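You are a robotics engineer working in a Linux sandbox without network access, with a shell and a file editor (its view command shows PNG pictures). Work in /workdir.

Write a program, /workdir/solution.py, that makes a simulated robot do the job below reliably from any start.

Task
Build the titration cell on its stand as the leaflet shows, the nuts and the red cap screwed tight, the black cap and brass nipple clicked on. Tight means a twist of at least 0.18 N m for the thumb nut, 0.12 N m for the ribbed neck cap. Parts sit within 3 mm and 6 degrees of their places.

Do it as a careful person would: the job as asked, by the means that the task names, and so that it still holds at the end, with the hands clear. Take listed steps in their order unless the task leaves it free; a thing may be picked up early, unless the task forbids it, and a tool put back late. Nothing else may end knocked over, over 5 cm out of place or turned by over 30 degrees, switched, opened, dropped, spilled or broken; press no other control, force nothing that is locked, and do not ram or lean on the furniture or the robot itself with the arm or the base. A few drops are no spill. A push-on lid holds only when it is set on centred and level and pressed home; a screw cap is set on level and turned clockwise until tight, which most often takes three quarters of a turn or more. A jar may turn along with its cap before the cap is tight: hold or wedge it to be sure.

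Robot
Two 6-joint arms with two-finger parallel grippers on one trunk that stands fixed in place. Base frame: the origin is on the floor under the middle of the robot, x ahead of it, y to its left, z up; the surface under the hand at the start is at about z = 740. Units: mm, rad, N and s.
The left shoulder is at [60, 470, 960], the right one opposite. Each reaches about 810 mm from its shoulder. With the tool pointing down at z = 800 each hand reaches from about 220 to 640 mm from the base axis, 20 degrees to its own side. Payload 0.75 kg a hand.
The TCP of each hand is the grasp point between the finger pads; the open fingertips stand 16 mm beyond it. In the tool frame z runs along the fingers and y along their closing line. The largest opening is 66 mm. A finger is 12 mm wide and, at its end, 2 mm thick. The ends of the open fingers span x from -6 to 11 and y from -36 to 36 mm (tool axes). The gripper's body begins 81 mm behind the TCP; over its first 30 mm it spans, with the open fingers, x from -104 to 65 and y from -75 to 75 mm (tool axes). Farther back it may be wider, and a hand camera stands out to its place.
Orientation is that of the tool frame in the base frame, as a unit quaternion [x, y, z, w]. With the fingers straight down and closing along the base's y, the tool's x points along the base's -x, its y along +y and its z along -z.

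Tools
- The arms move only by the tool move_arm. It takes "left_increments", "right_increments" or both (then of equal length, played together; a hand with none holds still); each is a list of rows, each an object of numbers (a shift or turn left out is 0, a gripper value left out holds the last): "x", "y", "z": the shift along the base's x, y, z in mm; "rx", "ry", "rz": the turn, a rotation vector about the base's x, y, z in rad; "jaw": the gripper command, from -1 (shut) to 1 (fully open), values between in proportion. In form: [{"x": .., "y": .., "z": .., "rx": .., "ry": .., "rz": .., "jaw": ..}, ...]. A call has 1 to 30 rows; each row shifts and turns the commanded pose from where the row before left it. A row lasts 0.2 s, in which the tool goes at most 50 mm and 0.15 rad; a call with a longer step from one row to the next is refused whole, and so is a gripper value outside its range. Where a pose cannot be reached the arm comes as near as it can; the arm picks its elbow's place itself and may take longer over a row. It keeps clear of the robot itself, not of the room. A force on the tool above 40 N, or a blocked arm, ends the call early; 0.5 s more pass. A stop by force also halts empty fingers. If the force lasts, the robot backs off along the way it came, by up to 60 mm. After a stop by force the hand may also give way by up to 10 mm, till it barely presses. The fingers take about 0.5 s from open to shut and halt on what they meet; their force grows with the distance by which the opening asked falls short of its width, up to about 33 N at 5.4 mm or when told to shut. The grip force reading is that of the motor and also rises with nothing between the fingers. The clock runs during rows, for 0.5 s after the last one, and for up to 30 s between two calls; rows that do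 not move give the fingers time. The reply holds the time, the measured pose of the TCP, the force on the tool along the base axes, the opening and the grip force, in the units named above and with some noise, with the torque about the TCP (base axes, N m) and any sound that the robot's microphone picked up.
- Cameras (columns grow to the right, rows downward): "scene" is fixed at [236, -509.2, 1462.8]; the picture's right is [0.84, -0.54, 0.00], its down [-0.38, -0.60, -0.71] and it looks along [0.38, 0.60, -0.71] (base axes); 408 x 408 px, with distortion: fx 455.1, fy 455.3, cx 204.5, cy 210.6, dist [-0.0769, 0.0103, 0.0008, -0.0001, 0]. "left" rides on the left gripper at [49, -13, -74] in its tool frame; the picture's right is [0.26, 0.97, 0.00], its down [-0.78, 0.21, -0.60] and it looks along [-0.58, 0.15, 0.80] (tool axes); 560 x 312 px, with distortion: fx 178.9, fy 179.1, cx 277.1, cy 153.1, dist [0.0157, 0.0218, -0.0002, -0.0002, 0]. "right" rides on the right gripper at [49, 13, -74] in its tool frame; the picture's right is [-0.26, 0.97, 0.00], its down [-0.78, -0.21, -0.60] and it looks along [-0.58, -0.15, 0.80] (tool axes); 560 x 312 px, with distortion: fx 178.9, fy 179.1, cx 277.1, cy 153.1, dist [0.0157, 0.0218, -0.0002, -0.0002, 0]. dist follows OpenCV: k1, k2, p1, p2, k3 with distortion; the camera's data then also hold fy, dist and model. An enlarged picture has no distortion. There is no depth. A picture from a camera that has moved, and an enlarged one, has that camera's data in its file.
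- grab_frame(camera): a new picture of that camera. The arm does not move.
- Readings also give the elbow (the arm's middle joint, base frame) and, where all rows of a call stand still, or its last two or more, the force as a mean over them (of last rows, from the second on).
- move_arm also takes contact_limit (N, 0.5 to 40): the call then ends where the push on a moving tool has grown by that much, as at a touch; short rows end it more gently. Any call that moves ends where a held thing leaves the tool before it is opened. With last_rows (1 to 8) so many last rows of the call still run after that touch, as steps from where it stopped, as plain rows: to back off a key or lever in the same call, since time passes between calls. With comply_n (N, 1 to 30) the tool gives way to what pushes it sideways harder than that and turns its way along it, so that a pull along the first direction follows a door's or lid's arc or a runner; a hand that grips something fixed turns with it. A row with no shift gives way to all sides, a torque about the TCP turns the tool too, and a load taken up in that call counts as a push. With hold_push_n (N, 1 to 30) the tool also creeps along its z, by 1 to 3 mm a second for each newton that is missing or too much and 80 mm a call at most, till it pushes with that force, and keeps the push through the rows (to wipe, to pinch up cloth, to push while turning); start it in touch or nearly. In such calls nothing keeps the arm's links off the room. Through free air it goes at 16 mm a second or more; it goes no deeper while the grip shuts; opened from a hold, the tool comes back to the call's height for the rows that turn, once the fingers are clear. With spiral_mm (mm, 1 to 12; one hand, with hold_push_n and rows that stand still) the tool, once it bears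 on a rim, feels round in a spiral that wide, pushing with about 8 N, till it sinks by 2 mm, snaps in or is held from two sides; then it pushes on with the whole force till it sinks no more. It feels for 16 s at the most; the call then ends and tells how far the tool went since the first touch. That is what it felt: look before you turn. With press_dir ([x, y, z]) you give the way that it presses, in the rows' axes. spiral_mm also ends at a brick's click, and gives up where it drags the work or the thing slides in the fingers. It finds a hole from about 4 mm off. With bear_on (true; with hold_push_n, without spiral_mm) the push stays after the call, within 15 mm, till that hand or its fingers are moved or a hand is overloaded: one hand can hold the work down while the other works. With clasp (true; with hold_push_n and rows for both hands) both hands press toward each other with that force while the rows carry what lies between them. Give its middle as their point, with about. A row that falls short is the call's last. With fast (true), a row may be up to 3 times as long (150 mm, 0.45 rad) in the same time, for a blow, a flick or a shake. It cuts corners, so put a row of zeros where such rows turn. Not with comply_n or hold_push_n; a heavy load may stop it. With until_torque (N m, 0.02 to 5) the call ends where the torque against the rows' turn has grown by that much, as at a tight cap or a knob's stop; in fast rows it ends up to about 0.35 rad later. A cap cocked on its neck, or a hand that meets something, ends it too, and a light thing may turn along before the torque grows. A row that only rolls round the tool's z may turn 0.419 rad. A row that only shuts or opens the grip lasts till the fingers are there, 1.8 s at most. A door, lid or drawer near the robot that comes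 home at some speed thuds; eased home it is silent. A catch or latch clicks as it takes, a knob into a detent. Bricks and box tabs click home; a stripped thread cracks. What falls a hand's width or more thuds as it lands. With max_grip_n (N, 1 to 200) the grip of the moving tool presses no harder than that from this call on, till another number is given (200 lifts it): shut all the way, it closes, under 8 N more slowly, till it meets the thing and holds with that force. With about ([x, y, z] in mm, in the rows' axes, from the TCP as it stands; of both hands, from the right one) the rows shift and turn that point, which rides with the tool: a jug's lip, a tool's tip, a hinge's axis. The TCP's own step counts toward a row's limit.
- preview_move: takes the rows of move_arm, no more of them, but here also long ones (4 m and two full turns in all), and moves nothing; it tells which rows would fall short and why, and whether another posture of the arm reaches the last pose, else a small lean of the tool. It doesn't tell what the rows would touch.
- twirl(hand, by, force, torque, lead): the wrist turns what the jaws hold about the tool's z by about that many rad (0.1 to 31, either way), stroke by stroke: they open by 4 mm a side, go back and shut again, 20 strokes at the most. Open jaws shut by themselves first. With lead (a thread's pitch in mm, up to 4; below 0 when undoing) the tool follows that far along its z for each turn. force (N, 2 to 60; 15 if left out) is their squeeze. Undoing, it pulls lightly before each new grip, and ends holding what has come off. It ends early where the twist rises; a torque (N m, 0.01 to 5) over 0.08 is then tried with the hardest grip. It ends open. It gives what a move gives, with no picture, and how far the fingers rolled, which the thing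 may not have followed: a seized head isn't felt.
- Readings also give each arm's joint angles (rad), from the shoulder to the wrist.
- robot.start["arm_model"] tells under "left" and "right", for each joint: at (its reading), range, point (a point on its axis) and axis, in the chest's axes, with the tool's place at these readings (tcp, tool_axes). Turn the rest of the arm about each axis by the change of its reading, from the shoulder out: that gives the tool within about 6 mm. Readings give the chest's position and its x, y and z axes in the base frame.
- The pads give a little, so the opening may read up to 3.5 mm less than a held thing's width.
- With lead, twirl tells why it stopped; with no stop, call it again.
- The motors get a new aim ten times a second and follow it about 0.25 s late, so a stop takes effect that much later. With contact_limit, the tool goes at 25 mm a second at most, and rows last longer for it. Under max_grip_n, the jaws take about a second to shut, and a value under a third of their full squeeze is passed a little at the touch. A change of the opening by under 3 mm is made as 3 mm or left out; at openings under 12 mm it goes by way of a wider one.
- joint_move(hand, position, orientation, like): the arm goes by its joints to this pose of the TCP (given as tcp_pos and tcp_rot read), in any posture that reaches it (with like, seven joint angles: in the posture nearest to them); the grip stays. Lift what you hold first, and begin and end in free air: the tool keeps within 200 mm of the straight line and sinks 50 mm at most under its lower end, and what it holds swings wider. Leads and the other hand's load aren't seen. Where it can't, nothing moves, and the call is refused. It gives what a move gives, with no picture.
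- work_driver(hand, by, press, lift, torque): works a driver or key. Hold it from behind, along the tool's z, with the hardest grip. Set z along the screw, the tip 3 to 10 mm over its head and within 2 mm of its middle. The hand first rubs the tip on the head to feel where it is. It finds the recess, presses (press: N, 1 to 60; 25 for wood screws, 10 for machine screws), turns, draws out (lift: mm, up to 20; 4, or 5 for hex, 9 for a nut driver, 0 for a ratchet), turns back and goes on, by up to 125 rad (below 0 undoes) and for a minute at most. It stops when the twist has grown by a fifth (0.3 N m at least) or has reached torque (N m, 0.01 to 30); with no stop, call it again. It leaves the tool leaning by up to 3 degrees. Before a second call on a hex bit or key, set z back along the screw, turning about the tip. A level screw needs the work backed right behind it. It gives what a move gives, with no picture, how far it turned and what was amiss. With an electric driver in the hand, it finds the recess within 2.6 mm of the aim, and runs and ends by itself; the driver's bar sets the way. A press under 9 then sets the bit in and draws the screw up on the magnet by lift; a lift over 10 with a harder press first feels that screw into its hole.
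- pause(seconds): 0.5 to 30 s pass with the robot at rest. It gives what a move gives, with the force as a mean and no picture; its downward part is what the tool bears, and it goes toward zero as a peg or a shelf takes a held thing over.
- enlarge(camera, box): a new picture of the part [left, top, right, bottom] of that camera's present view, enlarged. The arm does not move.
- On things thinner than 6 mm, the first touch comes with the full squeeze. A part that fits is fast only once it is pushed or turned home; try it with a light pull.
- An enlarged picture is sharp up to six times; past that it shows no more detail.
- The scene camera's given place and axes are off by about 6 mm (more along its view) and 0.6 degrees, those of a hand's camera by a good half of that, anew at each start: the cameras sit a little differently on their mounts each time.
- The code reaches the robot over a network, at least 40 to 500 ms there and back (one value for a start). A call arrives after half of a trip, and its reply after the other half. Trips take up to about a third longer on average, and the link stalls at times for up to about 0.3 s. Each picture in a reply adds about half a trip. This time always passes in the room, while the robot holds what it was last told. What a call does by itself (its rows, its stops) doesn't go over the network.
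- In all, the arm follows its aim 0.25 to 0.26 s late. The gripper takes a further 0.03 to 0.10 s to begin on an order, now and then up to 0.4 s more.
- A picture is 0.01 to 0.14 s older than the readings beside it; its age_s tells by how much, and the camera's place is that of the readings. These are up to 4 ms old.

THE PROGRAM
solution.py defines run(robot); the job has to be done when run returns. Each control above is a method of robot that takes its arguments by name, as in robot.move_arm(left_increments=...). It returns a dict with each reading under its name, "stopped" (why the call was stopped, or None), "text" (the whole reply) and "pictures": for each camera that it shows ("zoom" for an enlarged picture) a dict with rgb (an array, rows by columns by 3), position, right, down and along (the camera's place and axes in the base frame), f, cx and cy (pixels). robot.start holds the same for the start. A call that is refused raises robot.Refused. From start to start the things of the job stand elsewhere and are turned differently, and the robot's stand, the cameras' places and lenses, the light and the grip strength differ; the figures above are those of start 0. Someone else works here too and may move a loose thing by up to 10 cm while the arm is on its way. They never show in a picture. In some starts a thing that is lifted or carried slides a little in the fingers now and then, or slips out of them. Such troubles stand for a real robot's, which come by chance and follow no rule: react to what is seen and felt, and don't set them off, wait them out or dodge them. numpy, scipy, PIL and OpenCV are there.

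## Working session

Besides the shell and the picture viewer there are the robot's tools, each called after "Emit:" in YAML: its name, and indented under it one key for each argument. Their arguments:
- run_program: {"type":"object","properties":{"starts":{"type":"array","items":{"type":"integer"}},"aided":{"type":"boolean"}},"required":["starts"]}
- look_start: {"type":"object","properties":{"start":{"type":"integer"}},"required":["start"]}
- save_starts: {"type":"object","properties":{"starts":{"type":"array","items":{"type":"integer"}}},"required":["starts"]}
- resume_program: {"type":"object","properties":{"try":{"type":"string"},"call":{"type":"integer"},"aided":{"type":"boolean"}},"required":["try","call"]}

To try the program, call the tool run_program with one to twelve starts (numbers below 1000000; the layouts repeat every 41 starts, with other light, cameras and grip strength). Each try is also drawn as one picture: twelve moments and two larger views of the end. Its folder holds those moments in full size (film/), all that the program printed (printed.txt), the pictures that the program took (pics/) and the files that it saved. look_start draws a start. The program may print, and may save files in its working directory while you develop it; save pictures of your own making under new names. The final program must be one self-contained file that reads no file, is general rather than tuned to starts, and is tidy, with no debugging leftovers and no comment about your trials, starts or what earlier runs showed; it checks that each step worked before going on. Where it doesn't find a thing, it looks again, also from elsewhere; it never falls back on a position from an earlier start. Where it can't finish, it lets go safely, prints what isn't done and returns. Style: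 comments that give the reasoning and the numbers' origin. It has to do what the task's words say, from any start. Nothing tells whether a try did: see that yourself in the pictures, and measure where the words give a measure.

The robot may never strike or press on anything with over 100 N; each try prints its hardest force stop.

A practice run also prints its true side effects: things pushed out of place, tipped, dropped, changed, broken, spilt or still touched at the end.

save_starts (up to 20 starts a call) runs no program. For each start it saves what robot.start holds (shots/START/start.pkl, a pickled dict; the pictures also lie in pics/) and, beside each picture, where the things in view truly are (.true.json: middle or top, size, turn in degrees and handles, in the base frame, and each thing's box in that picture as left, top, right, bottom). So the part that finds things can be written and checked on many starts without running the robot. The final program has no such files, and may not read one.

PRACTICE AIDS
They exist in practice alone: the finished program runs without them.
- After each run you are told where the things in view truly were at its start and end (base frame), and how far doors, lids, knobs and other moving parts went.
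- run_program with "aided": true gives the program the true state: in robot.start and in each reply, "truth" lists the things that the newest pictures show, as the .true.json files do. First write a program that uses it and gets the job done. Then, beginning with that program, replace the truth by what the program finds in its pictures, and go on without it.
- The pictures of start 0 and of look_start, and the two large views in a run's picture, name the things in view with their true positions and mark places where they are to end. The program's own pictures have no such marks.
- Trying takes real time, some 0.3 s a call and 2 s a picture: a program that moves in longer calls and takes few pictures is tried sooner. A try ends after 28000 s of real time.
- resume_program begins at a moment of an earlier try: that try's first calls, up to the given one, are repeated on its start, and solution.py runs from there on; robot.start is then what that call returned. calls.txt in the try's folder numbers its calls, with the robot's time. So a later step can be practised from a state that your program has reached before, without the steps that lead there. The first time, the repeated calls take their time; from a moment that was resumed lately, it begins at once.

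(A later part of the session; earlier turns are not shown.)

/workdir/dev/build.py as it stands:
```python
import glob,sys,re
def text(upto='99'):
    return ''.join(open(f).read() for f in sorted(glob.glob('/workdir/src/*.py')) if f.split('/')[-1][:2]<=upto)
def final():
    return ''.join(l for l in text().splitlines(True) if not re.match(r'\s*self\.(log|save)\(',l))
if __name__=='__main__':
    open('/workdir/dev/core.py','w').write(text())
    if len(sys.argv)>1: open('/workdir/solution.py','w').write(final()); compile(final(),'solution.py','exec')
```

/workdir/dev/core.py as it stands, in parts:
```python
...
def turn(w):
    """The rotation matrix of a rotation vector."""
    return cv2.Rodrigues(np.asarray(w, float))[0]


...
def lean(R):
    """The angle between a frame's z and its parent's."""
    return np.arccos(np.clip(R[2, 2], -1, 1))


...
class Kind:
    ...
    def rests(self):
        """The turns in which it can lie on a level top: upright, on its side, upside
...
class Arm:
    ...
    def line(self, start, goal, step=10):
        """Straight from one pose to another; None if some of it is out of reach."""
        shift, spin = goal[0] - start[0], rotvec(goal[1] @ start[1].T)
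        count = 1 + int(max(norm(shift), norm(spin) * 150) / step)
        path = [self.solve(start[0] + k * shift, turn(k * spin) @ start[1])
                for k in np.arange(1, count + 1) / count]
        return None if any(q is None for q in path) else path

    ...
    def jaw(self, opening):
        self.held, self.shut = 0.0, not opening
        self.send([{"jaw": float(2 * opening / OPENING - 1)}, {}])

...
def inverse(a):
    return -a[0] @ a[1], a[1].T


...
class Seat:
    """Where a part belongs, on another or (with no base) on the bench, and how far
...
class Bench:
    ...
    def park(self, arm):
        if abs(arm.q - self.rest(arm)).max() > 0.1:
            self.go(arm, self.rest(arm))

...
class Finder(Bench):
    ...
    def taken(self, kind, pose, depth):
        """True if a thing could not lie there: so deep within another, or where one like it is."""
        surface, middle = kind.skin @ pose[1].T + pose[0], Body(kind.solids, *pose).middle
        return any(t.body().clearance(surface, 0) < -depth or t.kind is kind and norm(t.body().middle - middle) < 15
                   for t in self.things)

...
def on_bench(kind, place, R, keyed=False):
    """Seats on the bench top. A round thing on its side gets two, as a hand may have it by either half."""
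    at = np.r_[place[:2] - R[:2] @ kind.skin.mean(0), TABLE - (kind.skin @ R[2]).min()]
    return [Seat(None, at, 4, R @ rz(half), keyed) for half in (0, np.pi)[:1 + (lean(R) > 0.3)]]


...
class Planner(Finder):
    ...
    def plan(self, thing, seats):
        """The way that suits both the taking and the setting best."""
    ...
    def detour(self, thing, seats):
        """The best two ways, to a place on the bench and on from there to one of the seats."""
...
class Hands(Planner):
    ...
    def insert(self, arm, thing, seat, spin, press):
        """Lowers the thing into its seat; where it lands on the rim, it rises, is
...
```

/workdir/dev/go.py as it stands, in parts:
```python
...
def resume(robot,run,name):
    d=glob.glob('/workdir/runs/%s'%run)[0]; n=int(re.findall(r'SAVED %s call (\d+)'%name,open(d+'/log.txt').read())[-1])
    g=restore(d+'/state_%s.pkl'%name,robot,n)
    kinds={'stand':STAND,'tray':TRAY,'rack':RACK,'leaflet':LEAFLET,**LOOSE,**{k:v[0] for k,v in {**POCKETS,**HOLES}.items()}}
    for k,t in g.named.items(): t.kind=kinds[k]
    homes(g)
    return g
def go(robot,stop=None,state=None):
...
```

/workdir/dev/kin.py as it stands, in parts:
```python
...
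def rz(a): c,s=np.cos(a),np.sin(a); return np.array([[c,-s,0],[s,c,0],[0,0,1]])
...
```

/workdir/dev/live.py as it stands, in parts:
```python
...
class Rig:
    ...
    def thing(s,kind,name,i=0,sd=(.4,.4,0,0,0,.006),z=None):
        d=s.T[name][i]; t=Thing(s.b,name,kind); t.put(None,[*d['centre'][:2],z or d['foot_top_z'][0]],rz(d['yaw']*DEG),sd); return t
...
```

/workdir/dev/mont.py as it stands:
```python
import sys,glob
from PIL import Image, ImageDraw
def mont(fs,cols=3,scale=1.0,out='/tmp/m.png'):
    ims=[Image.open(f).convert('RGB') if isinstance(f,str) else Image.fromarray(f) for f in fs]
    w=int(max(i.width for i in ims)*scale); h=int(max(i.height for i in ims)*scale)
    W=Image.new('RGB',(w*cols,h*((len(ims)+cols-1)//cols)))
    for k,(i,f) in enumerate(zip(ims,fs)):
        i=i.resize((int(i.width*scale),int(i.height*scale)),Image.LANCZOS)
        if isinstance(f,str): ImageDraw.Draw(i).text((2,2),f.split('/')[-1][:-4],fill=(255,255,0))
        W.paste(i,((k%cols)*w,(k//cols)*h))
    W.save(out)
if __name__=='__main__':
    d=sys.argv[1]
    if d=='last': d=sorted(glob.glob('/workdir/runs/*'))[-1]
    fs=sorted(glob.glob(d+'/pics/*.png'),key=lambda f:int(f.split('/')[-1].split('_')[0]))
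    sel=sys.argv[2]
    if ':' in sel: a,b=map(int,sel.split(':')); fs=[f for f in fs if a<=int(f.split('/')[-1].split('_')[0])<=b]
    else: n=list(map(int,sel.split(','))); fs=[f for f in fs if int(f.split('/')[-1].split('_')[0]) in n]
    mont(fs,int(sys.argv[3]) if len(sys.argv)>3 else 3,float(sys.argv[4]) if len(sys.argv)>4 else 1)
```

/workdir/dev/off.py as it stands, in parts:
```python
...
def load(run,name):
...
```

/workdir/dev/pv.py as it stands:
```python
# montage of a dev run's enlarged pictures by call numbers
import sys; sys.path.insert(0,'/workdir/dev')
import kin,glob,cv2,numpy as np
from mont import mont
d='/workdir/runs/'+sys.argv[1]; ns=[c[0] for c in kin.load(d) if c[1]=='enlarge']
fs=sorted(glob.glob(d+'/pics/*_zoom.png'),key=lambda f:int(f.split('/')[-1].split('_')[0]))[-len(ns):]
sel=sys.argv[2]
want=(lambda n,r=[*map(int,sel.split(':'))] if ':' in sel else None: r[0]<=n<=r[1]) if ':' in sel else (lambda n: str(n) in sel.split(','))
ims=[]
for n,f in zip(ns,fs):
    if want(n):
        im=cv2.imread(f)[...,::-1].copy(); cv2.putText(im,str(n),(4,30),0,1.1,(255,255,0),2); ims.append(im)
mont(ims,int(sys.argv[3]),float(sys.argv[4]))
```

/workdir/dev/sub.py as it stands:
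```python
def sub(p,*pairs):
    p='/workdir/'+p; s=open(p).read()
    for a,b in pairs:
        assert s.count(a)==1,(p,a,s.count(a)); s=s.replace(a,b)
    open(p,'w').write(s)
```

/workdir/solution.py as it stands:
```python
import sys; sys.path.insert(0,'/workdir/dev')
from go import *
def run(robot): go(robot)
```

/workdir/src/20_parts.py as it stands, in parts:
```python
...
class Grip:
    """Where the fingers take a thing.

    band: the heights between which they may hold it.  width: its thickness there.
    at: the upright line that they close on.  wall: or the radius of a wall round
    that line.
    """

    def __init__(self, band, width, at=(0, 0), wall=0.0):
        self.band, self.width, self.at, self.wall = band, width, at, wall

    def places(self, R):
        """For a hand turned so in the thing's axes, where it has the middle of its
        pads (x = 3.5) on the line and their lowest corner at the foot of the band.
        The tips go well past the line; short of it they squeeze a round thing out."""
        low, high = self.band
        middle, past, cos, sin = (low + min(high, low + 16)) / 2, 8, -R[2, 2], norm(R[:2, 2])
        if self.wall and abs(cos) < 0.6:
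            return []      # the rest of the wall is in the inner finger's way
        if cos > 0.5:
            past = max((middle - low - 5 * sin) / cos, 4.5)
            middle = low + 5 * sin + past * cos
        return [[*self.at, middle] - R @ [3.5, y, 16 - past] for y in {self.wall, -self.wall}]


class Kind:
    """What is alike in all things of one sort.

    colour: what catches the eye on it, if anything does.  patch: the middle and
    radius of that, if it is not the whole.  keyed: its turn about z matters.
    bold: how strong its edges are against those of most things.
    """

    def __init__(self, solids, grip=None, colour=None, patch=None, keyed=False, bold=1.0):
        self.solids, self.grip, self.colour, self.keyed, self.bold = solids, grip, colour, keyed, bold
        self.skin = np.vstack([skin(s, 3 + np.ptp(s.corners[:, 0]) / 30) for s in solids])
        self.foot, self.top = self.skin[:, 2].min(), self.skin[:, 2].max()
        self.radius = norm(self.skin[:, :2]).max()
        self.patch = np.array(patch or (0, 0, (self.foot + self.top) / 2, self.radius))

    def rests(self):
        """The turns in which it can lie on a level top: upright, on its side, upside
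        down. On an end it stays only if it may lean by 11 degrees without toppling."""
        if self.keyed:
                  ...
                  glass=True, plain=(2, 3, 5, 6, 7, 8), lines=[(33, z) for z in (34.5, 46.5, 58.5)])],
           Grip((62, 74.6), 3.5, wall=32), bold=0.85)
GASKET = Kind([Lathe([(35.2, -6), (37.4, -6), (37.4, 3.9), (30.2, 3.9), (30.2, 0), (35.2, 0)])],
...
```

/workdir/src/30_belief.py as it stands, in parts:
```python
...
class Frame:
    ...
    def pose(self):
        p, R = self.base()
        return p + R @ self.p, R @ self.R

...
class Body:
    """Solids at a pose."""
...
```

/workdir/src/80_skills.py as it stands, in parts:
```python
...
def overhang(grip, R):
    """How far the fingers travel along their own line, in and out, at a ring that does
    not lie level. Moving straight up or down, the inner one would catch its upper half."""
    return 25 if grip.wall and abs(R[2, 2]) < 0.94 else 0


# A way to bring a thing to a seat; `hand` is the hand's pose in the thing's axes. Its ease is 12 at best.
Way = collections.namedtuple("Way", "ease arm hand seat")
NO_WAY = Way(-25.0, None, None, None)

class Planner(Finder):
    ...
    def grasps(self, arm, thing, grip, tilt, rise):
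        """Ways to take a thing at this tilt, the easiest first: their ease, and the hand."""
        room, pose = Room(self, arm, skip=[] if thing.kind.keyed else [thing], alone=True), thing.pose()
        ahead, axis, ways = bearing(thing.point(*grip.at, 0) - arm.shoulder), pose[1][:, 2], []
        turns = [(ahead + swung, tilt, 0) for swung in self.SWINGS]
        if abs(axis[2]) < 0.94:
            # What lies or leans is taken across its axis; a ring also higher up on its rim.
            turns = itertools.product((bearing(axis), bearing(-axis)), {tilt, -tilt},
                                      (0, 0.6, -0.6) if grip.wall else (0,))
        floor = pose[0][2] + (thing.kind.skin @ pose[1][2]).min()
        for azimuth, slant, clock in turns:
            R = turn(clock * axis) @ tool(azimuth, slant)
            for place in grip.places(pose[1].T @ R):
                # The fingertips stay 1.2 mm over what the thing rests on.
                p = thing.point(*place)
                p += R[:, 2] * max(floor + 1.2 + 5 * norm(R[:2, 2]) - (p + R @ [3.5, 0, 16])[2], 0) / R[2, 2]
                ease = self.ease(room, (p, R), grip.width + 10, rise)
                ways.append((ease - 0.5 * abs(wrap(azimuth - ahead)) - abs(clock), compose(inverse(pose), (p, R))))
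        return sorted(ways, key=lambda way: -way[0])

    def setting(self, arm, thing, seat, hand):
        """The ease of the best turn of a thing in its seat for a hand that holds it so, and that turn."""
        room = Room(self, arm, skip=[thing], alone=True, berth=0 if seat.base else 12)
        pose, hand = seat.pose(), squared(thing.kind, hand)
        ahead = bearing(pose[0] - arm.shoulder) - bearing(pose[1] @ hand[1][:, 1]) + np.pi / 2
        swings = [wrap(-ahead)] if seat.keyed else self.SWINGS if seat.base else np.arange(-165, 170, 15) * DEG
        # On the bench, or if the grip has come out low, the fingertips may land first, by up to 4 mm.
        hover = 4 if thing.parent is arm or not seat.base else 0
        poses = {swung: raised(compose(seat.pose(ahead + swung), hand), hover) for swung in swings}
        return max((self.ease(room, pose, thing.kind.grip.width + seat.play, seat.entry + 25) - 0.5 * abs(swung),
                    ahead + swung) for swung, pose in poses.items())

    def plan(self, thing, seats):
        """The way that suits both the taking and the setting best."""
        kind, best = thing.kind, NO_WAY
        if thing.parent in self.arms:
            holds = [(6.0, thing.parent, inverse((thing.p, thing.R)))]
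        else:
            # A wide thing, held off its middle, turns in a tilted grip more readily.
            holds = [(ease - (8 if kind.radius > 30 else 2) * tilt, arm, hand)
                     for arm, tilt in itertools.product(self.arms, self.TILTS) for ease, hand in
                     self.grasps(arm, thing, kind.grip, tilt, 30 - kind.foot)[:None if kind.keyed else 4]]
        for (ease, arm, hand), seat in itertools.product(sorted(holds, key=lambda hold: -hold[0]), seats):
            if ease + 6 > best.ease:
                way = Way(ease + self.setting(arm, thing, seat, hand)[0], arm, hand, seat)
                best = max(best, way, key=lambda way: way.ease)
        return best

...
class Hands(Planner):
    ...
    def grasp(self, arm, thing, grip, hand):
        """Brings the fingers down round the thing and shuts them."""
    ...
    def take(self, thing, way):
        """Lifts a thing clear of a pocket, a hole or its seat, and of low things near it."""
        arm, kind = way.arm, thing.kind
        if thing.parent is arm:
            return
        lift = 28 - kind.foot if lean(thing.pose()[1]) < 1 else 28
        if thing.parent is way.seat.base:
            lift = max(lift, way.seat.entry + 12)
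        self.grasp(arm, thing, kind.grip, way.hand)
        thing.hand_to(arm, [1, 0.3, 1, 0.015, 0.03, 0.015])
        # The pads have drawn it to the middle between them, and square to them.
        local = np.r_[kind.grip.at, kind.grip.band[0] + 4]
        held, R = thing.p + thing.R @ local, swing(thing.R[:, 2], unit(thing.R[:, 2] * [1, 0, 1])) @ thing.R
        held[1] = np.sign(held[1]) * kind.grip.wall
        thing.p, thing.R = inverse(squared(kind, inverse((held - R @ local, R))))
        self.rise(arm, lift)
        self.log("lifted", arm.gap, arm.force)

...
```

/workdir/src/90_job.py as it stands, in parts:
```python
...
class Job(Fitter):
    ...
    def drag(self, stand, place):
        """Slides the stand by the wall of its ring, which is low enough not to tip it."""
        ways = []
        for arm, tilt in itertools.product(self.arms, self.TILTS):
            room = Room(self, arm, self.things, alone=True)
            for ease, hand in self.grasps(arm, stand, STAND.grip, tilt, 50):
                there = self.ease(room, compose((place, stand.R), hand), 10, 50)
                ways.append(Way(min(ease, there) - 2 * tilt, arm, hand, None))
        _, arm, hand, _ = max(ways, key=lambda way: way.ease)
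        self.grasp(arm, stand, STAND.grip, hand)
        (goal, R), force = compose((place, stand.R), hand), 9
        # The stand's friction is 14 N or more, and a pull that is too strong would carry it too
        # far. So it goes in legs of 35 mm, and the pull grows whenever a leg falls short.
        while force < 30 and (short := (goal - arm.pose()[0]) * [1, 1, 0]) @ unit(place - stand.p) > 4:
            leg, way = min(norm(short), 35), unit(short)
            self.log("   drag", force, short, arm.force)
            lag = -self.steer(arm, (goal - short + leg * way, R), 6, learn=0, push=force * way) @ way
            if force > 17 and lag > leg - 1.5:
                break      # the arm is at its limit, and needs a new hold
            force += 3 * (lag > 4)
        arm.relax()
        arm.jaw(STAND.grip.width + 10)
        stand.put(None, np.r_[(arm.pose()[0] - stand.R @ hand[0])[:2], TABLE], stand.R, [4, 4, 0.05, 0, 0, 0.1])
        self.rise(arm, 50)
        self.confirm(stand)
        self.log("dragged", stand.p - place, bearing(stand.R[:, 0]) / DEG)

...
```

View /tmp/m.png

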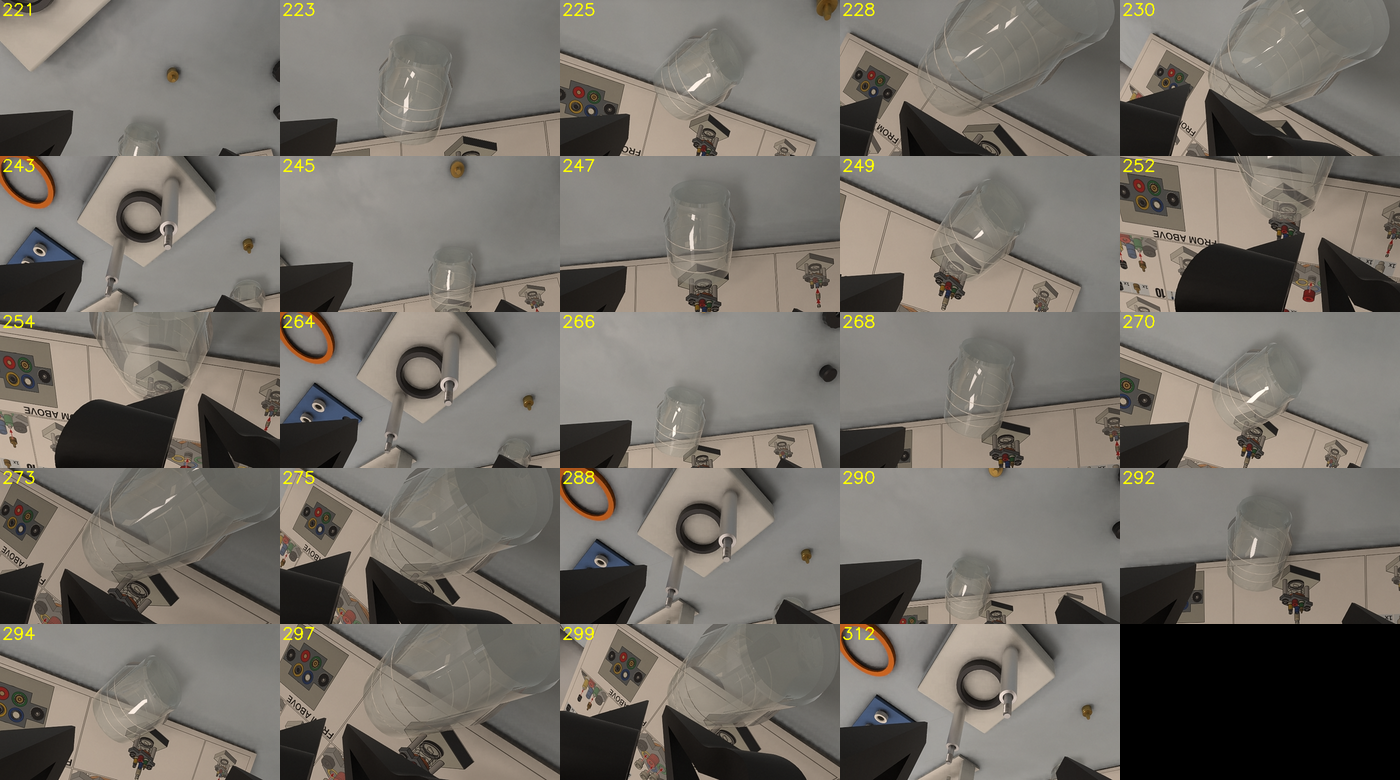

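```bash
cd /workdir; grep -n "\.grip\b\|Way(\|\.setting(\|NO_WAY =" src/*.py | cut -c1-190; cat src/30_belief.py | sed -n 60,136p; cat dev/sub.py; cat src/82_fasten.py
```

```text
src/20_parts.py:61:        self.solids, self.grip, self.colour, self.keyed, self.bold = solids, grip, colour, keyed, bold
src/80_skills.py:26:NO_WAY = Way(-25.0, None, None, None)
src/80_skills.py:72:        return max((self.ease(room, pose, thing.kind.grip.width + seat.play, seat.entry + 25) - 0.5 * abs(swung),
src/80_skills.py:84:                     self.grasps(arm, thing, kind.grip, tilt, 30 - kind.foot)[:None if kind.keyed else 4]]
src/80_skills.py:87:                way = Way(ease + self.setting(arm, thing, seat, hand)[0], arm, hand, seat)
src/80_skills.py:122:                    spin = self.setting(first.arm, thing, first.seat, first.hand)[1]
src/80_skills.py:212:        self.grasp(arm, thing, kind.grip, way.hand)
src/80_skills.py:215:        local = np.r_[kind.grip.at, kind.grip.band[0] + 4]
src/80_skills.py:217:        held[1] = np.sign(held[1]) * kind.grip.wall
src/80_skills.py:254:        spin = self.setting(arm, thing, seat, inverse((thing.p, thing.R)))[1]
src/80_skills.py:298:        arm.jaw(thing.kind.grip.width + seat.play)
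src/80_skills.py:300:        if run_out := overhang(thing.kind.grip, seat.R):
src/80_skills.py:302:        self.rise(arm, min(thing.kind.top - thing.kind.grip.band[0] + 20, 40))
src/80_skills.py:308:        spin = self.setting(arm, thing, seat, inverse((thing.p, thing.R)))[1]
src/82_fasten.py:47:        if abs(arm.gap - thing.kind.grip.width) > 3:
src/82_fasten.py:60:        wide, tight = thing.kind.grip.width + 12, False
src/90_job.py:132:            for ease, hand in self.grasps(arm, stand, STAND.grip, tilt, 50):
src/90_job.py:134:                ways.append(Way(min(ease, there) - 2 * tilt, arm, hand, None))
src/90_job.py:136:        self.grasp(arm, stand, STAND.grip, hand)
src/90_job.py:148:        arm.jaw(STAND.grip.width + 10)
src/90_job.py:178:        arm.jaw(bar.kind.grip.width + over.play)
    def jacobian(self, about):
        """How the states shift the point `about` of this frame, and turn it."""
        J = self.parent.jacobian(about) if self.parent else np.zeros((6, len(self.belief.cov)))
        p, R = self.base()
        J[:, self.states] += twist_map(p + R @ self.p, R, about)
        return J

    def absorb(self, change):
        self.p, self.R = self.p + change[:3], turn(change[3:]) @ self.R

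    def put(self, parent, p, R, spread):
        self.parent, self.p, self.R = parent, np.array(p, float), np.array(R, float)
        self.belief.reset(self.states, spread)

    def hand_to(self, parent, spread):
        """Stays where it is, but goes with another parent from now on."""
        (p, R), (p0, R0) = self.pose(), parent.pose()
        self.put(parent, (p - p0) @ R0, R0.T @ R, spread)

    def loosen(self, spread):
        self.belief.cov[self.states, self.states] += np.diag(np.square(spread))

    def supports(self):
        """Itself, what it rests on, and so on down to the bench."""
        return [self] + (self.parent.supports() if self.parent else [])

    def rides_on(self, other):
        return self is other or (self.parent is not None and self.parent.rides_on(other))


class Body:
    """Solids at a pose."""

    def __init__(self, solids, p, R):
        self.solids, self.p, self.R = solids, p, R
        self.corners = np.vstack([s.corners for s in solids]) @ R.T + p
        low, high = self.corners.min(0), self.corners.max(0)
        self.middle, self.size = (low + high) / 2, norm(high - low) / 2

    def moved(self, twist, about):
        W = turn(twist[3:])
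        return Body(self.solids, about + W @ (self.p - about) + twist[:3], W @ self.R)

    def local(self, P):
        return (P - self.p) @ self.R

    def edges(self, eye, step):
        found = [s.edges(self.local(eye), step) for s in self.solids if s.drawn]
        P, T, N = (np.vstack(a) @ self.R.T for a in zip(*found))
        return P + self.p, T, N

    def hides(self, eye, P):
        hidden = np.zeros(len(P), bool)
        near = np.flatnonzero(norm(np.cross(unit(P - eye), self.middle - eye)) < self.size)
        for solid in self.solids if len(near) else ():
            hidden[near] |= solid.hides(self.local(eye), self.local(P[near]))
        return hidden

    def clearance(self, P, far):
        """The least distance to the points, or `far` if that is less."""
        Q = self.local(P[norm(P - self.middle) < self.size + far])
        for solid in self.solids if len(Q) else ():
            near = ((Q > solid.corners.min(0) - far) & (Q < solid.corners.max(0) + far)).all(1)
            if near.any():
                far = min(far, solid.distance(Q[near]).min())
        return far


class Thing(Frame):
    """A thing of the job. Its home is the pocket or hole that it comes from, if any."""

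    def __init__(self, belief, name, kind, home):
        super().__init__(belief, None, np.zeros(3), np.eye(3), np.zeros(6))
        self.name, self.kind, self.home = name, kind, home

    def body(self):
        return Body(self.kind.solids, *self.pose())
def sub(p,*pairs):
    p='/workdir/'+p; s=open(p).read()
    for a,b in pairs:
        assert s.count(a)==1,(p,a,s.count(a)); s=s.replace(a,b)
    open(p,'w').write(s)


# ----------------------------------------------------------------------------
# Fastening: screwing tight and pressing home.
# ----------------------------------------------------------------------------

class Fitter(Hands):
    STROKE = 2.7      # the last joint turns to 3.05 rad either way

    def upright(self, arm, seat):
        """The pose of a hand that stands on the seat's axis, at the start of a
        stroke, with its tips 7.5 mm over the seat: clear of it, and on the
        part both before and after its way down the thread."""
        p = seat.pose()[0] + (7.5 + 16) * EZ
        q = arm.solve(p, tool(bearing(p - arm.shoulder), 0))
        if q is None:
            raise Trouble("the %s hand cannot stand over the thread" % arm.side)
        return arm.pose(np.r_[q[:5], -arm.sign * self.STROKE])

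    def centre(self, arm, goal):
        """A hand that is some mm off the axis swings the part round in a circle, and the stand walks."""
        for _ in range(3):
            if norm((arm.pose()[0] - goal[0]) * [1, 1, 0.4]) > 2.3:
                self.steer(arm, raised(goal, 20), 6)
                self.reach(arm, goal, 1.5)
                arm.relax()
                self.log("  centred", arm.pose()[0] - goal[0])

    def twist(self, arm, torque):
        """Turns on in small steps. True once the mean of three readings, whose noise is
        0.03 N m, shows the torque; False if the stroke ends or the grip slips first."""
        def felt(by):
            return arm.roll(arm.sign * arm.aim[5] + by, 0.1)[arm.side + "_torque"][2]

        reading, gap = felt(0), arm.gap
        while not (reading > torque - 0.03 and np.mean([reading, felt(0), felt(0)]) >= torque):
            self.log("   twist", reading, arm.force, arm.gap)
            if arm.sign * arm.aim[5] > self.STROKE + 0.15 or arm.gap < gap - 2:
                return False
            reading = felt(0.05)
        self.log("   twist", reading, arm.force, arm.gap)
        return True

    def stroke(self, arm, thing, height, torque):
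        """Grips a part that stands so high on its thread, and turns it on. True if it is tight."""
        arm.jaw(0)
        if abs(arm.gap - thing.kind.grip.width) > 3:
            return False
        # A stop comes 0.35 s late, so the last two turns go slowly: at 0.07 rad
        # to a row the cap, which firms by 1.5 N m per rad, gains 0.18 N m meanwhile.
        snug = arm.roll(self.STROKE, 0.4 if height > 2.5 else 0.07, until_torque=0.1)["stopped"]
        self.log("  snug", arm.gap, arm.sign * arm.q[5], bool(snug))
        return bool(snug) and self.twist(arm, torque)

    def screw_on(self, thing, seat, torque):
        """Sets a part on the start of its thread and turns it until it is tight."""
        if not self.place(thing, seat, seat.entry - 2.5):
            return False
        arm, stand = self.arms[self.effort(seat.pose()[0] + 25 * EZ, 0).argmin()], self.named["stand"]
        wide, tight = thing.kind.grip.width + 12, False
        self.park(arm.other)
        self.go(arm, arm.solve(*raised(self.upright(arm, seat), 36)), jaw=wide)
        # A nut takes about seven strokes and the cap three.
        for _ in range(14):
            stand.loosen([2, 2, 0, 0, 0, 0.015])
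            thing.loosen([0, 0, 1.5, 0, 0, 0])
            if not self.see(arm.camera, thing, seat.base):
                raise Hitch("it is not where it was")
            goal, height = self.upright(arm, seat), thing.p[2] - seat.at[2]
            self.log("stroke", height, arm.pose()[0] - goal[0], arm.force, stand.p)
            if tight and height < 2.5:
                break
            self.centre(arm, goal)
            if tight:
                # Stiff while still high, it sits cocked; a stroke backward lets it drop level.
                arm.roll(self.STROKE, 0.4)
                arm.jaw(0)
                arm.roll(-self.STROKE, 0.2)
            tight = not tight and self.stroke(arm, thing, height, torque)
            self.log("  turned", arm.gap, arm.sign * arm.q[5], tight)
            arm.jaw(wide)
            arm.roll(-self.STROKE, 0.4)
        self.rise(arm, 35)
        return tight and self.seated(thing, seat, [arm.camera], 2.5)

    def press(self, thing, grip):
        """Presses on a part with shut fingertips, as pads that only hold it by its
        sides slide before it snaps. Returns the arm."""
        _, arm, hand = max(((ease - 8 * tilt, arm, hand) for arm in self.arms for tilt in self.TILTS[:4]
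                            for ease, hand in self.grasps(arm, thing, grip, tilt, 35)), key=lambda way: way[0])
        self.park(arm.other)
        self.go(arm, arm.solve(*raised(compose(thing.pose(), hand), 30)), jaw=16)
        thing.loosen([0.5, 0.5, 0, 0, 0, 0])
        self.expect(arm.camera, thing)
        goal = compose(thing.pose(), hand)
        self.sink(arm, goal, (16, 10, 6, 2.5), 1.2)
        arm.jaw(0)
        self.steer(arm, goal, learn=0)
        # The task gives 6 to 30 N for a push fit; the robot stops at 40. The
        # joints' friction takes up to half of the force that is asked for.
        for force in range(2, 62, 4):
            if arm.snapped or arm.force[2] > 33 or arm.bear(arm.solve(*goal), force)["stopped"]:
                break
            self.log("   bear", force, arm.pose()[0] - goal[0], arm.force, arm.gap)
        arm.relax()
        arm.jaw(16)
        self.rise(arm, 30)
        return arm

    def click_on(self, thing, seat, grip):
        """Sets a part on its pin and presses it until it is heard to snap. Its catch
        takes anywhere in the last 2 mm, so the height alone does not tell."""
        if not any(arm.snapped for arm in self.arms):
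            if not self.place(thing, seat, 4.0, 3.0):
                return False
        if not any(arm.snapped for arm in self.arms):
            self.seated(thing, seat, [self.press(thing, grip).camera], 4.0)
        return any(arm.snapped for arm in self.arms)
```

```bash
cd /workdir; cp -r src /tmp/src_before_foot; cd dev; cat > /tmp/a.py <<'E'
from sub import sub
sub('src/20_parts.py',
('''    that line.
    """

    def __init__(self, band, width, at=(0, 0), wall=0.0):
        self.band, self.width, self.at, self.wall = band, width, at, wall
''','''    that line.  end: 1 if they can only come from its top, -1 if from its bottom or side.
    """

    def __init__(self, band, width, at=(0, 0), wall=0.0, end=0):
        self.band, self.width, self.at, self.wall, self.end = band, width, at, wall, end
'''),
('''        if self.wall and abs(cos) < 0.6:
            return []      # the rest of the wall is in the inner finger's way
''','''        if self.end * cos < -0.05 or (self.wall and abs(cos) < 0.6):
            return []      # the rest of the thing is in a finger's way
'''),
('''    bold: how strong its edges are against those of most things.
    """

    def __init__(self, solids, grip=None, colour=None, patch=None, keyed=False, bold=1.0):
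        self.solids, self.grip, self.colour, self.keyed, self.bold = solids, grip, colour, keyed, bold
''','''    bold: how strong its edges are against those of most things.  spare: a grip
    for when it has fallen so that no hand gets to the first one.
    """

    def __init__(self, solids, grip=None, colour=None, patch=None, keyed=False, bold=1.0, spare=None):
        self.solids, self.grip, self.colour, self.keyed, self.bold = solids, grip, colour, keyed, bold
        self.grips = [grip, spare] if spare else [grip]
'''),
("Grip((62, 74.6), 3.5, wall=32), bold=0.85)","Grip((62, 74.6), 3.5, wall=32, end=1), bold=0.85, spare=Grip((0, 14), 50, end=-1))"))
sub('src/30_belief.py',
('''if any."""

    def __init__(self, belief, name, kind, home):
        super().__init__(belief, None, np.zeros(3), np.eye(3), np.zeros(6))
        self.name, self.kind, self.home = name, kind, home
''','''if any;
    its grip is the one by which it was last taken."""

    def __init__(self, belief, name, kind, home):
        super().__init__(belief, None, np.zeros(3), np.eye(3), np.zeros(6))
        self.name, self.kind, self.home, self.grip = name, kind, home, kind.grip
'''))
sub('src/80_skills.py',
('"Way", "ease arm hand seat")\nNO_WAY = Way(-25.0, None, None, None)','"Way", "ease arm grip hand seat")\nNO_WAY = Way(-25.0, None, None, None, None)'),
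('''    def setting(self, arm, thing, seat, hand):
        """The ease of the best turn of a thing in its seat for a hand that holds it so, and that turn."""
''','''    def setting(self, thing, seat, hold=None):
        """The ease of the best turn of a thing in its seat, and that turn, for an
        arm, a grip and a hand's pose: those given, or those that now hold it."""
        arm, grip, hand = hold or thing.hold()
'''),
("self.ease(room, pose, thing.kind.grip.width + seat.play,","self.ease(room, pose, grip.width + seat.play,"),
("holds = [(6.0, thing.parent, inverse((thing.p, thing.R)))]","holds = [(6.0, *thing.hold())]"),
('''            holds = [(ease - (8 if kind.radius > 30 else 2) * tilt, arm, hand)
                     for arm, tilt in itertools.product(self.arms, self.TILTS) for ease, hand in
                     self.grasps(arm, thing, kind.grip, tilt, 30 - kind.foot)[:None if kind.keyed else 4]]
        for (ease, arm, hand), seat in itertools.product(sorted(holds, key=lambda hold: -hold[0]), seats):
            if ease + 6 > best.ease:
                way = Way(ease + self.setting(arm, thing, seat, hand)[0], arm, hand, seat)
''','''            holds = [(ease - (8 if kind.radius > 30 else 2) * tilt, arm, grip, hand)
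                     for arm, grip, tilt in itertools.product(self.arms, kind.grips, self.TILTS) for ease, hand in
                     self.grasps(arm, thing, grip, tilt, 30 - kind.foot)[:None if kind.keyed else 4]]
        for (ease, *hold), seat in itertools.product(sorted(holds, key=lambda hold: -hold[0]), seats):
            if ease + 6 > best.ease:
                way = Way(ease + self.setting(thing, seat, hold)[0], *hold, seat)
'''),
("self.setting(first.arm, thing, first.seat, first.hand)[1]","self.setting(thing, first.seat, (first.arm, first.grip, first.hand))[1]"),
("        arm, kind = way.arm, thing.kind\n","        arm, grip, kind = way.arm, way.grip, thing.kind\n"),
('''        self.grasp(arm, thing, kind.grip, way.hand)
''','''        self.grasp(arm, thing, grip, way.hand)
        thing.grip = grip
'''),
("np.r_[kind.grip.at, kind.grip.band[0] + 4]","np.r_[grip.at, grip.band[0] + 4]"),
("np.sign(held[1]) * kind.grip.wall","np.sign(held[1]) * grip.wall"),
('''        spin = self.setting(arm, thing, seat, inverse((thing.p, thing.R)))[1]
        self.park(arm.other)''','''        spin = self.setting(thing, seat)[1]
        self.park(arm.other)'''),
('''        spin = self.setting(arm, thing, seat, inverse((thing.p, thing.R)))[1]
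        self.go(''','''        spin = self.setting(thing, seat)[1]
        self.go('''),
("arm.jaw(thing.kind.grip.width + seat.play)","arm.jaw(thing.grip.width + seat.play)"),
("overhang(thing.kind.grip, seat.R)","overhang(thing.grip, seat.R)"),
("thing.kind.top - thing.kind.grip.band[0] + 20","thing.kind.top - thing.grip.band[0] + 20"))
sub('src/30_belief.py',
('''        return Body(self.kind.solids, *self.pose())
''','''        return Body(self.kind.solids, *self.pose())

    def hold(self):
        """The arm that holds it, the grip, and the hand's pose in the thing's axes."""
        return self.parent, self.grip, inverse((self.p, self.R))
'''))
sub('src/82_fasten.py',("arm.gap - thing.kind.grip.width","arm.gap - thing.grip.width"),("thing.kind.grip.width + 12","thing.grip.width + 12"))
sub('src/90_job.py',("Way(min(ease, there) - 2 * tilt, arm, hand, None)","(min(ease, there) - 2 * tilt, arm, hand)"),
("_, arm, hand, _ = max(ways, key=lambda way: way.ease)","_, arm, hand = max(ways, key=lambda way: way[0])"),
("bar.kind.grip.width + over.play","bar.grip.width + over.play"))
sub('dev/go.py',("for k,t in g.named.items(): t.kind=kinds[k]","for k,t in g.named.items(): t.kind=kinds[k]; t.grip=t.kind.grip"))
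E
python3 - < /tmp/a.py; cd ..; python3 dev/build.py; cat dev/off.py; grep -n "class Seat" -A22 src/*.py; ls runs/082_start256/*.pkl
```

```text
from go import *
class Null:
    start={}; Refused=OSError
def load(run,name):
    os.chdir('/tmp')
    d=glob.glob('/workdir/runs/%s'%run)[0]
    g=restore(d+'/state_%s.pkl'%name,Null())
    kinds={'stand':STAND,'tray':TRAY,'rack':RACK,'leaflet':LEAFLET,**LOOSE,**{k:v[0] for k,v in {**POCKETS,**HOLES}.items()}}
    for k,t in g.named.items(): t.kind=kinds[k]
    homes(g)
    g.log=lambda *a:print(*map(fmt,a))
    return g
import kin
def pic(run,n):
    d='/workdir/runs/'+run; ns=[c[0] for c in kin.load(d) if c[1]=='enlarge']
    fs=sorted(glob.glob(d+'/pics/*_zoom.png'),key=lambda f:int(f.split('/')[-1].split('_')[0]))
    assert len(fs)==len(ns),(len(fs),len(ns))
    return cv2.imread(fs[ns.index(n)])
src/60_bench.py:28:class Seat:
src/60_bench.py-29-    """Where a part belongs, on another or (with no base) on the bench, and how far
src/60_bench.py-30-    above that it comes free. keyed: it may not be turned about the vertical.
src/60_bench.py-31-    play: by how much the fingers open there."""
src/60_bench.py-32-
src/60_bench.py-33-    def __init__(self, base, at, entry, R=np.eye(3), keyed=False, play=8.0):
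src/60_bench.py-34-        self.base, self.at, self.entry, self.R = base, np.array(at, float), entry, R
src/60_bench.py-35-        self.keyed, self.play = keyed, play
src/60_bench.py-36-
src/60_bench.py-37-    def pose(self, spin=0.0):
src/60_bench.py-38-        p, R = self.base.pose() if self.base else (np.zeros(3), np.eye(3))
src/60_bench.py-39-        return p + R @ self.at, rz(bearing(R[:, 0]) + spin) @ self.R
src/60_bench.py-40-
src/60_bench.py-41-
src/60_bench.py-42-class Room:
src/60_bench.py-43-    """What one hand, and what it carries, has to keep clear of. alone: for planning a
src/60_bench.py-44-    place of work, which the other arm will leave.  berth: more room round all things."""
src/60_bench.py-45-    # The robot keeps its arms apart, and off its trunk (which ends at x = 160), by
src/60_bench.py-46-    # their readings; these may be 25 mm off.
src/60_bench.py-47-    ARMS_APART, TRUNK = 25, 170
src/60_bench.py-48-
src/60_bench.py-49-    def __init__(self, bench, arm, skip=(), also=(), alone=False, berth=0):
src/60_bench.py-50-        self.arm, self.berth, self.trunk = arm, berth, self.TRUNK + 15 * alone
runs/082_start256/log.pkl
runs/082_start256/state_failed.pkl
runs/082_start256/state_first_spacer.pkl
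runs/082_start256/state_first_spacer_over.pkl
runs/082_start256/state_lost.pkl
runs/082_start256/state_second_spacer.pkl
runs/082_start256/state_second_spacer_over.pkl
runs/082_start256/state_stand.pkl
runs/082_start256/state_survey.pkl
```

```bash
cd /workdir/dev; sed -i "s/    for k,t in g.named.items(): t.kind=kinds\[k\]$/    for k,t in g.named.items(): t.kind=kinds[k]; t.grip=t.kind.grip/" off.py; nproc; cat > /tmp/a.py <<'E'
from off import *
import multiprocessing as mp
g=load('082_start256','second_spacer')
cup=g.named['cup']; seat=Seat(g.named['stand'],(0,0,40),12)
side=[R for R in CUP.rests() if 1<lean(R)<2.1][0]
def f(a):
    (x,y),h=a
    s=on_bench(CUP,np.array([x,y,740.]),rz(h*DEG)@side,True)[0]
    cup.put(None,*s.pose(),np.zeros(6)); t=time.process_time()
    w=g.plan(cup,[seat]); a1,a2=g.detour(cup,[seat]) if w.ease<-5 else (NO_WAY,NO_WAY)
    d=lambda w:(round(w.ease),w.arm.side[0],'foot' if w.grip.width>10 else 'wall',round(lean(-w.hand[1])/DEG)) if w.arm else None
    return (x,y,h,d(w),d(a1),d(a2),round(time.process_time()-t))
with mp.Pool(4) as p:
    for r in p.imap(f,[(xy,h) for xy in ((635,145),(560,180)) for h in range(-150,181,30)]): print(*r)
E
time python3 - < /tmp/a.py
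```

```text
2
635 145 -150 (4, 'l', 'wall', 49) None None 0
635 145 -120 None None None 2
635 145 -90 None None None 3
635 145 -60 None (6, 'l', 'foot', 118) (4, 'l', 'wall', 49) 4
635 145 -30 None (8, 'l', 'foot', 110) (4, 'l', 'wall', 49) 3
635 145 0 None (6, 'l', 'foot', 110) (4, 'l', 'wall', 49) 4
635 145 30 None None None 2
635 145 60 None None None 2
635 145 90 (4, 'l', 'wall', 49) None None 0
635 145 120 (4, 'l', 'wall', 49) None None 0
635 145 150 (4, 'l', 'wall', 49) None None 0
635 145 180 (5, 'l', 'wall', 49) None None 0
560 180 -150 (3, 'l', 'wall', 49) None None 0
560 180 -120 (-6, 'l', 'wall', 49) (0, 'l', 'wall', 49) (12, 'l', 'wall', 0) 7
560 180 -90 None (11, 'l', 'foot', 90) (5, 'l', 'wall', 49) 6
560 180 -60 None (11, 'l', 'foot', 90) (5, 'l', 'wall', 49) 7
560 180 -30 None (8, 'l', 'foot', 90) (5, 'l', 'wall', 49) 6
560 180 0 None (11, 'l', 'foot', 90) (5, 'l', 'wall', 49) 6
560 180 30 None (11, 'l', 'foot', 90) (5, 'l', 'wall', 49) 6
560 180 60 (3, 'l', 'wall', 49) None None 0
560 180 90 (4, 'l', 'wall', 49) None None 0
560 180 120 (4, 'l', 'wall', 49) None None 0
560 180 150 (4, 'l', 'wall', 49) None None 0
560 180 180 (-2, 'l', 'wall', 49) None None 0
real	0m33.862s
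user	1m4.826s
sys	0m0.201s
```

```bash
cd /workdir/dev; cat > /tmp/b.py <<'E'
from sub import sub
sub('src/80_skills.py',
("# What lies or leans is taken across its axis; a ring also higher up on its rim.","# What lies or leans is taken across its axis; a wide thing also from aslant, by 0.6 rad."),
("(0, 0.6, -0.6) if grip.wall else (0,))","(0, 0.6, -0.6) if thing.kind.radius > 30 else (0,))"))
E
python3 - < /tmp/b.py; python3 build.py; time python3 - < /tmp/a.py
```

```text
635 145 -150 (4, 'l', 'wall', 49) None None 0
635 145 -120 None (10, 'l', 'foot', 90) (5, 'l', 'wall', 49) 8
635 145 -90 None (10, 'l', 'foot', 90) (5, 'l', 'wall', 49) 8
635 145 -60 None (8, 'l', 'foot', 100) (4, 'l', 'wall', 49) 9
635 145 -30 None (8, 'l', 'foot', 110) (4, 'l', 'wall', 49) 7
635 145 0 None (8, 'l', 'foot', 100) (4, 'l', 'wall', 49) 8
635 145 30 None (10, 'l', 'foot', 90) (5, 'l', 'wall', 49) 8
635 145 60 None (10, 'l', 'foot', 90) (5, 'l', 'wall', 49) 7
635 145 90 (4, 'l', 'wall', 49) None None 0
635 145 120 (4, 'l', 'wall', 49) None None 0
635 145 150 (4, 'l', 'wall', 49) None None 0
635 145 180 (5, 'l', 'wall', 49) None None 0
560 180 -150 (3, 'l', 'wall', 49) None None 0
560 180 -120 (-6, 'l', 'wall', 49) (0, 'l', 'wall', 49) (12, 'l', 'wall', 0) 9
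560 180 -90 None (11, 'l', 'foot', 90) (5, 'l', 'wall', 49) 8
560 180 -60 None (11, 'l', 'foot', 90) (5, 'l', 'wall', 49) 10
560 180 -30 None (11, 'l', 'foot', 90) (5, 'l', 'wall', 49) 8
560 180 0 None (11, 'l', 'foot', 90) (5, 'l', 'wall', 49) 8
560 180 30 None (11, 'l', 'foot', 90) (5, 'l', 'wall', 49) 7
560 180 60 (3, 'l', 'wall', 49) None None 0
560 180 90 (4, 'l', 'wall', 49) None None 0
560 180 120 (4, 'l', 'wall', 49) None None 0
560 180 150 (4, 'l', 'wall', 49) None None 0
560 180 180 (-2, 'l', 'wall', 49) None None 0
real	0m58.211s
user	1m50.422s
sys	0m0.208s
```

```bash
cd /workdir; cat > solution.py <<'E'
import sys; sys.path.insert(0,'/workdir/dev')
from go import *
def run(robot): go(robot, stop='cup', state=('082_start256','second_spacer'))
E
```

```text
(no output)
```

Emit:
resume_program:
  try: "runs/082_start256"
  call: 199

```text
start 256: the program ran to its end; ended at 608 s after 119 calls; force stops 0; side effects: none; picture: runs/083_start256/film.png
truly, at the start (base frame, mm): cell stand middle [524.0, 87.0, 813.0], turned -68.0 degrees; cell cup middle [617.0, 260.0, 777.0], turned -106.0 degrees; cell gasket middle [361.0, 127.0, 745.0], turned -122.0 degrees; cell head middle [399.0, 396.0, 754.0], turned -126.0 degrees; spacer middle [428.0, -97.0, 784.0], turned -82.0 degrees; spacer middle [436.0, -151.0, 784.0], turned -82.0 degrees; small stir bar middle [444.0, -206.0, 756.0], turned -82.0 degrees; joint sleeve middle [374.0, -104.0, 754.0], turned -82.0 degrees; joint sleeve middle [381.0, -159.0, 754.0], turned -82.0 degrees; joint sleeve middle [389.0, -213.0, 754.0], turned -82.0 degrees; septum plug middle [397.0, -268.0, 751.0], turned -82.0 degrees; generator electrode middle [591.0, -138.0, 806.0],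 turned -81.0 degrees; indicator electrode middle [607.0, -237.0, 810.0], turned -81.0 degrees; gas inlet middle [583.0, -89.0, 807.0], turned -81.0 degrees; bead tube middle [599.0, -188.0, 848.0], turned -81.0 degrees; vent stopper middle [451.0, -260.0, 754.0], turned -82.0 degrees
truly, at the end (base frame, mm): cell stand middle [403.0, 105.0, 813.0], turned -73.0 degrees; cell cup middle [681.0, 182.0, 772.0], turned -17.0 degrees; cell gasket middle [295.0, -23.0, 745.0], turned -138.0 degrees; cell head middle [399.0, 396.0, 754.0], turned -126.0 degrees; spacer middle [388.0, 157.0, 820.0], turned -26.0 degrees; spacer middle [420.0, 52.0, 820.0], turned -107.0 degrees; small stir bar middle [443.0, -206.0, 756.0], turned -82.0 degrees; joint sleeve middle [373.0, -105.0, 754.0], turned -82.0 degrees; joint sleeve middle [381.0, -159.0, 754.0], turned -82.0 degrees; joint sleeve middle [389.0, -214.0, 754.0], turned -82.0 degrees; septum plug middle [397.0, -268.0, 751.0], turned -82.0 degrees; generator electrode middle [591.0, -138.0, 806.0], turned -81.0 degrees; indicator electrode middle [607.0, -237.0, 810.0], turned -81.0 degrees; gas inlet middle [583.0, -89.0, 807.0], turned -81.0 degrees; bead tube middle [599.0, -188.0, 848.0], turned -81.0 degrees; vent stopper middle [451.0, -260.0, 754.0], turned -82.0 degrees
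FAILED after ['second spacer'] Trouble('the cup does not come right: it is not where it was')
```

```bash
cd /workdir; grep -vE "settle|blob|^[0-9]+\.[0-9]+ " runs/083_start256/log.txt | cut -c1-160 | head -120; python3 dev/pv.py 083_start256 200:320 7 0.36
```

```text
199 plan cup (11, 'left', 0)
207    sink 12.0 [-1.4  2.6 -3.2] [-4.5  1.   1.7]
208    sink 7.0 [ 1.3 -1.4  2.5] [ 8.8 -2.5 -1.1]
209    sink 3.0 [-0.4 -0.1 -1. ] [ 2.  -1.5  1.3]
211 grasped cup 3.00 3.50 [-0.2 -0.2  0. ] [-7.5  3.   0. ]
212 lifted 3.00 [-0.3 -0.2 -4. ]
212 plan cup (12, 'left', 0)
213 TEXT stopped in row 7 (left hand): the held thing left the tool; the commanded pose is now the measured one
214 LOST cup it slipped out of the left hand
217 SAVED lost call 217
217 find cup 0.00 None
219 find cup 0.27 [658.6 154.5 773. ]
221 find cup 0.27 [658.6 154.5 773. ]
225   near cup 0.68 [622.4 165.8 773. ]
225 find cup 0.68 [622.4 165.8 773. ]
227 plan cup (10, 'left', 90) (5, 'left', 49)
232 LOST cup it is not where it was
235 SAVED lost call 235
235 find cup 0.00 None
239   near cup 0.64 [627.4 161.3 773. ]
239 find cup 0.64 [627.4 161.3 773. ]
241 plan cup (10, 'left', 90) (5, 'left', 49)
246 LOST cup it is not where it was
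249 SAVED lost call 249
249 find cup 0.00 None
253   near cup 0.69 [632.5 158.4 773. ]
253 find cup 0.69 [632.5 158.4 773. ]
255 plan cup (10, 'left', 90) (5, 'left', 49)
260 LOST cup it is not where it was
263 SAVED lost call 263
263 find cup 0.00 None
267   near cup 0.67 [637.6 155.2 773. ]
267 find cup 0.67 [637.6 155.2 773. ]
269 plan cup (10, 'left', 90) (5, 'left', 49)
274 LOST cup it is not where it was
277 SAVED lost call 277
277 find cup 0.00 None
281   near cup 0.70 [644.2 152.8 773. ]
281 find cup 0.70 [644.2 152.8 773. ]
283 plan cup (10, 'left', 90) (5, 'left', 49)
288 LOST cup it is not where it was
291 SAVED lost call 291
291 find cup 0.00 None
295   near cup 0.66 [649.4 149.4 773. ]
295 find cup 0.66 [649.4 149.4 773. ]
297 plan cup (10, 'left', 90) (5, 'left', 49)
302 LOST cup it is not where it was
305 SAVED lost call 305
305 find cup 0.00 None
309   near cup 0.67 [658.8 148.5 773. ]
309 find cup 0.67 [658.8 148.5 773. ]
311 plan cup (10, 'left', 90) (5, 'left', 49)
316 LOST cup it is not where it was
316 FAILED Traceback (most recent call last):
  File "/workdir/dev/go.py", line 35, in go
    try: g.work(); print('ALL DONE',g.flaws)
         ~~~~~~^^
  File "/workdir/dev/go.py", line 18, in work
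    s.fit_part(*step); s.done.append(step[1]); s.save(step[1])
    ~~~~~~~~~~^^^^^^^
  File "/workdir/dev/core.py", line 2268, in fit_part
    self.persist(thing, seat, lambda: do(thing, seat, *more))
    ~~~~~~~~~~~~^^^^^^^^^^^^^^^^^^^^^^^^^^^^^^^^^^^^^^^^^^^^^
  File "/workdir/dev/core.py", line 2132, in persist
    raise Trouble("the %s does not come right: %s" % (thing.name, hitch or "it is not as it should be"))
core.Trouble: the cup does not come right: it is not where it was

316 SAVED failed call 316
318 cpu 67.59
```

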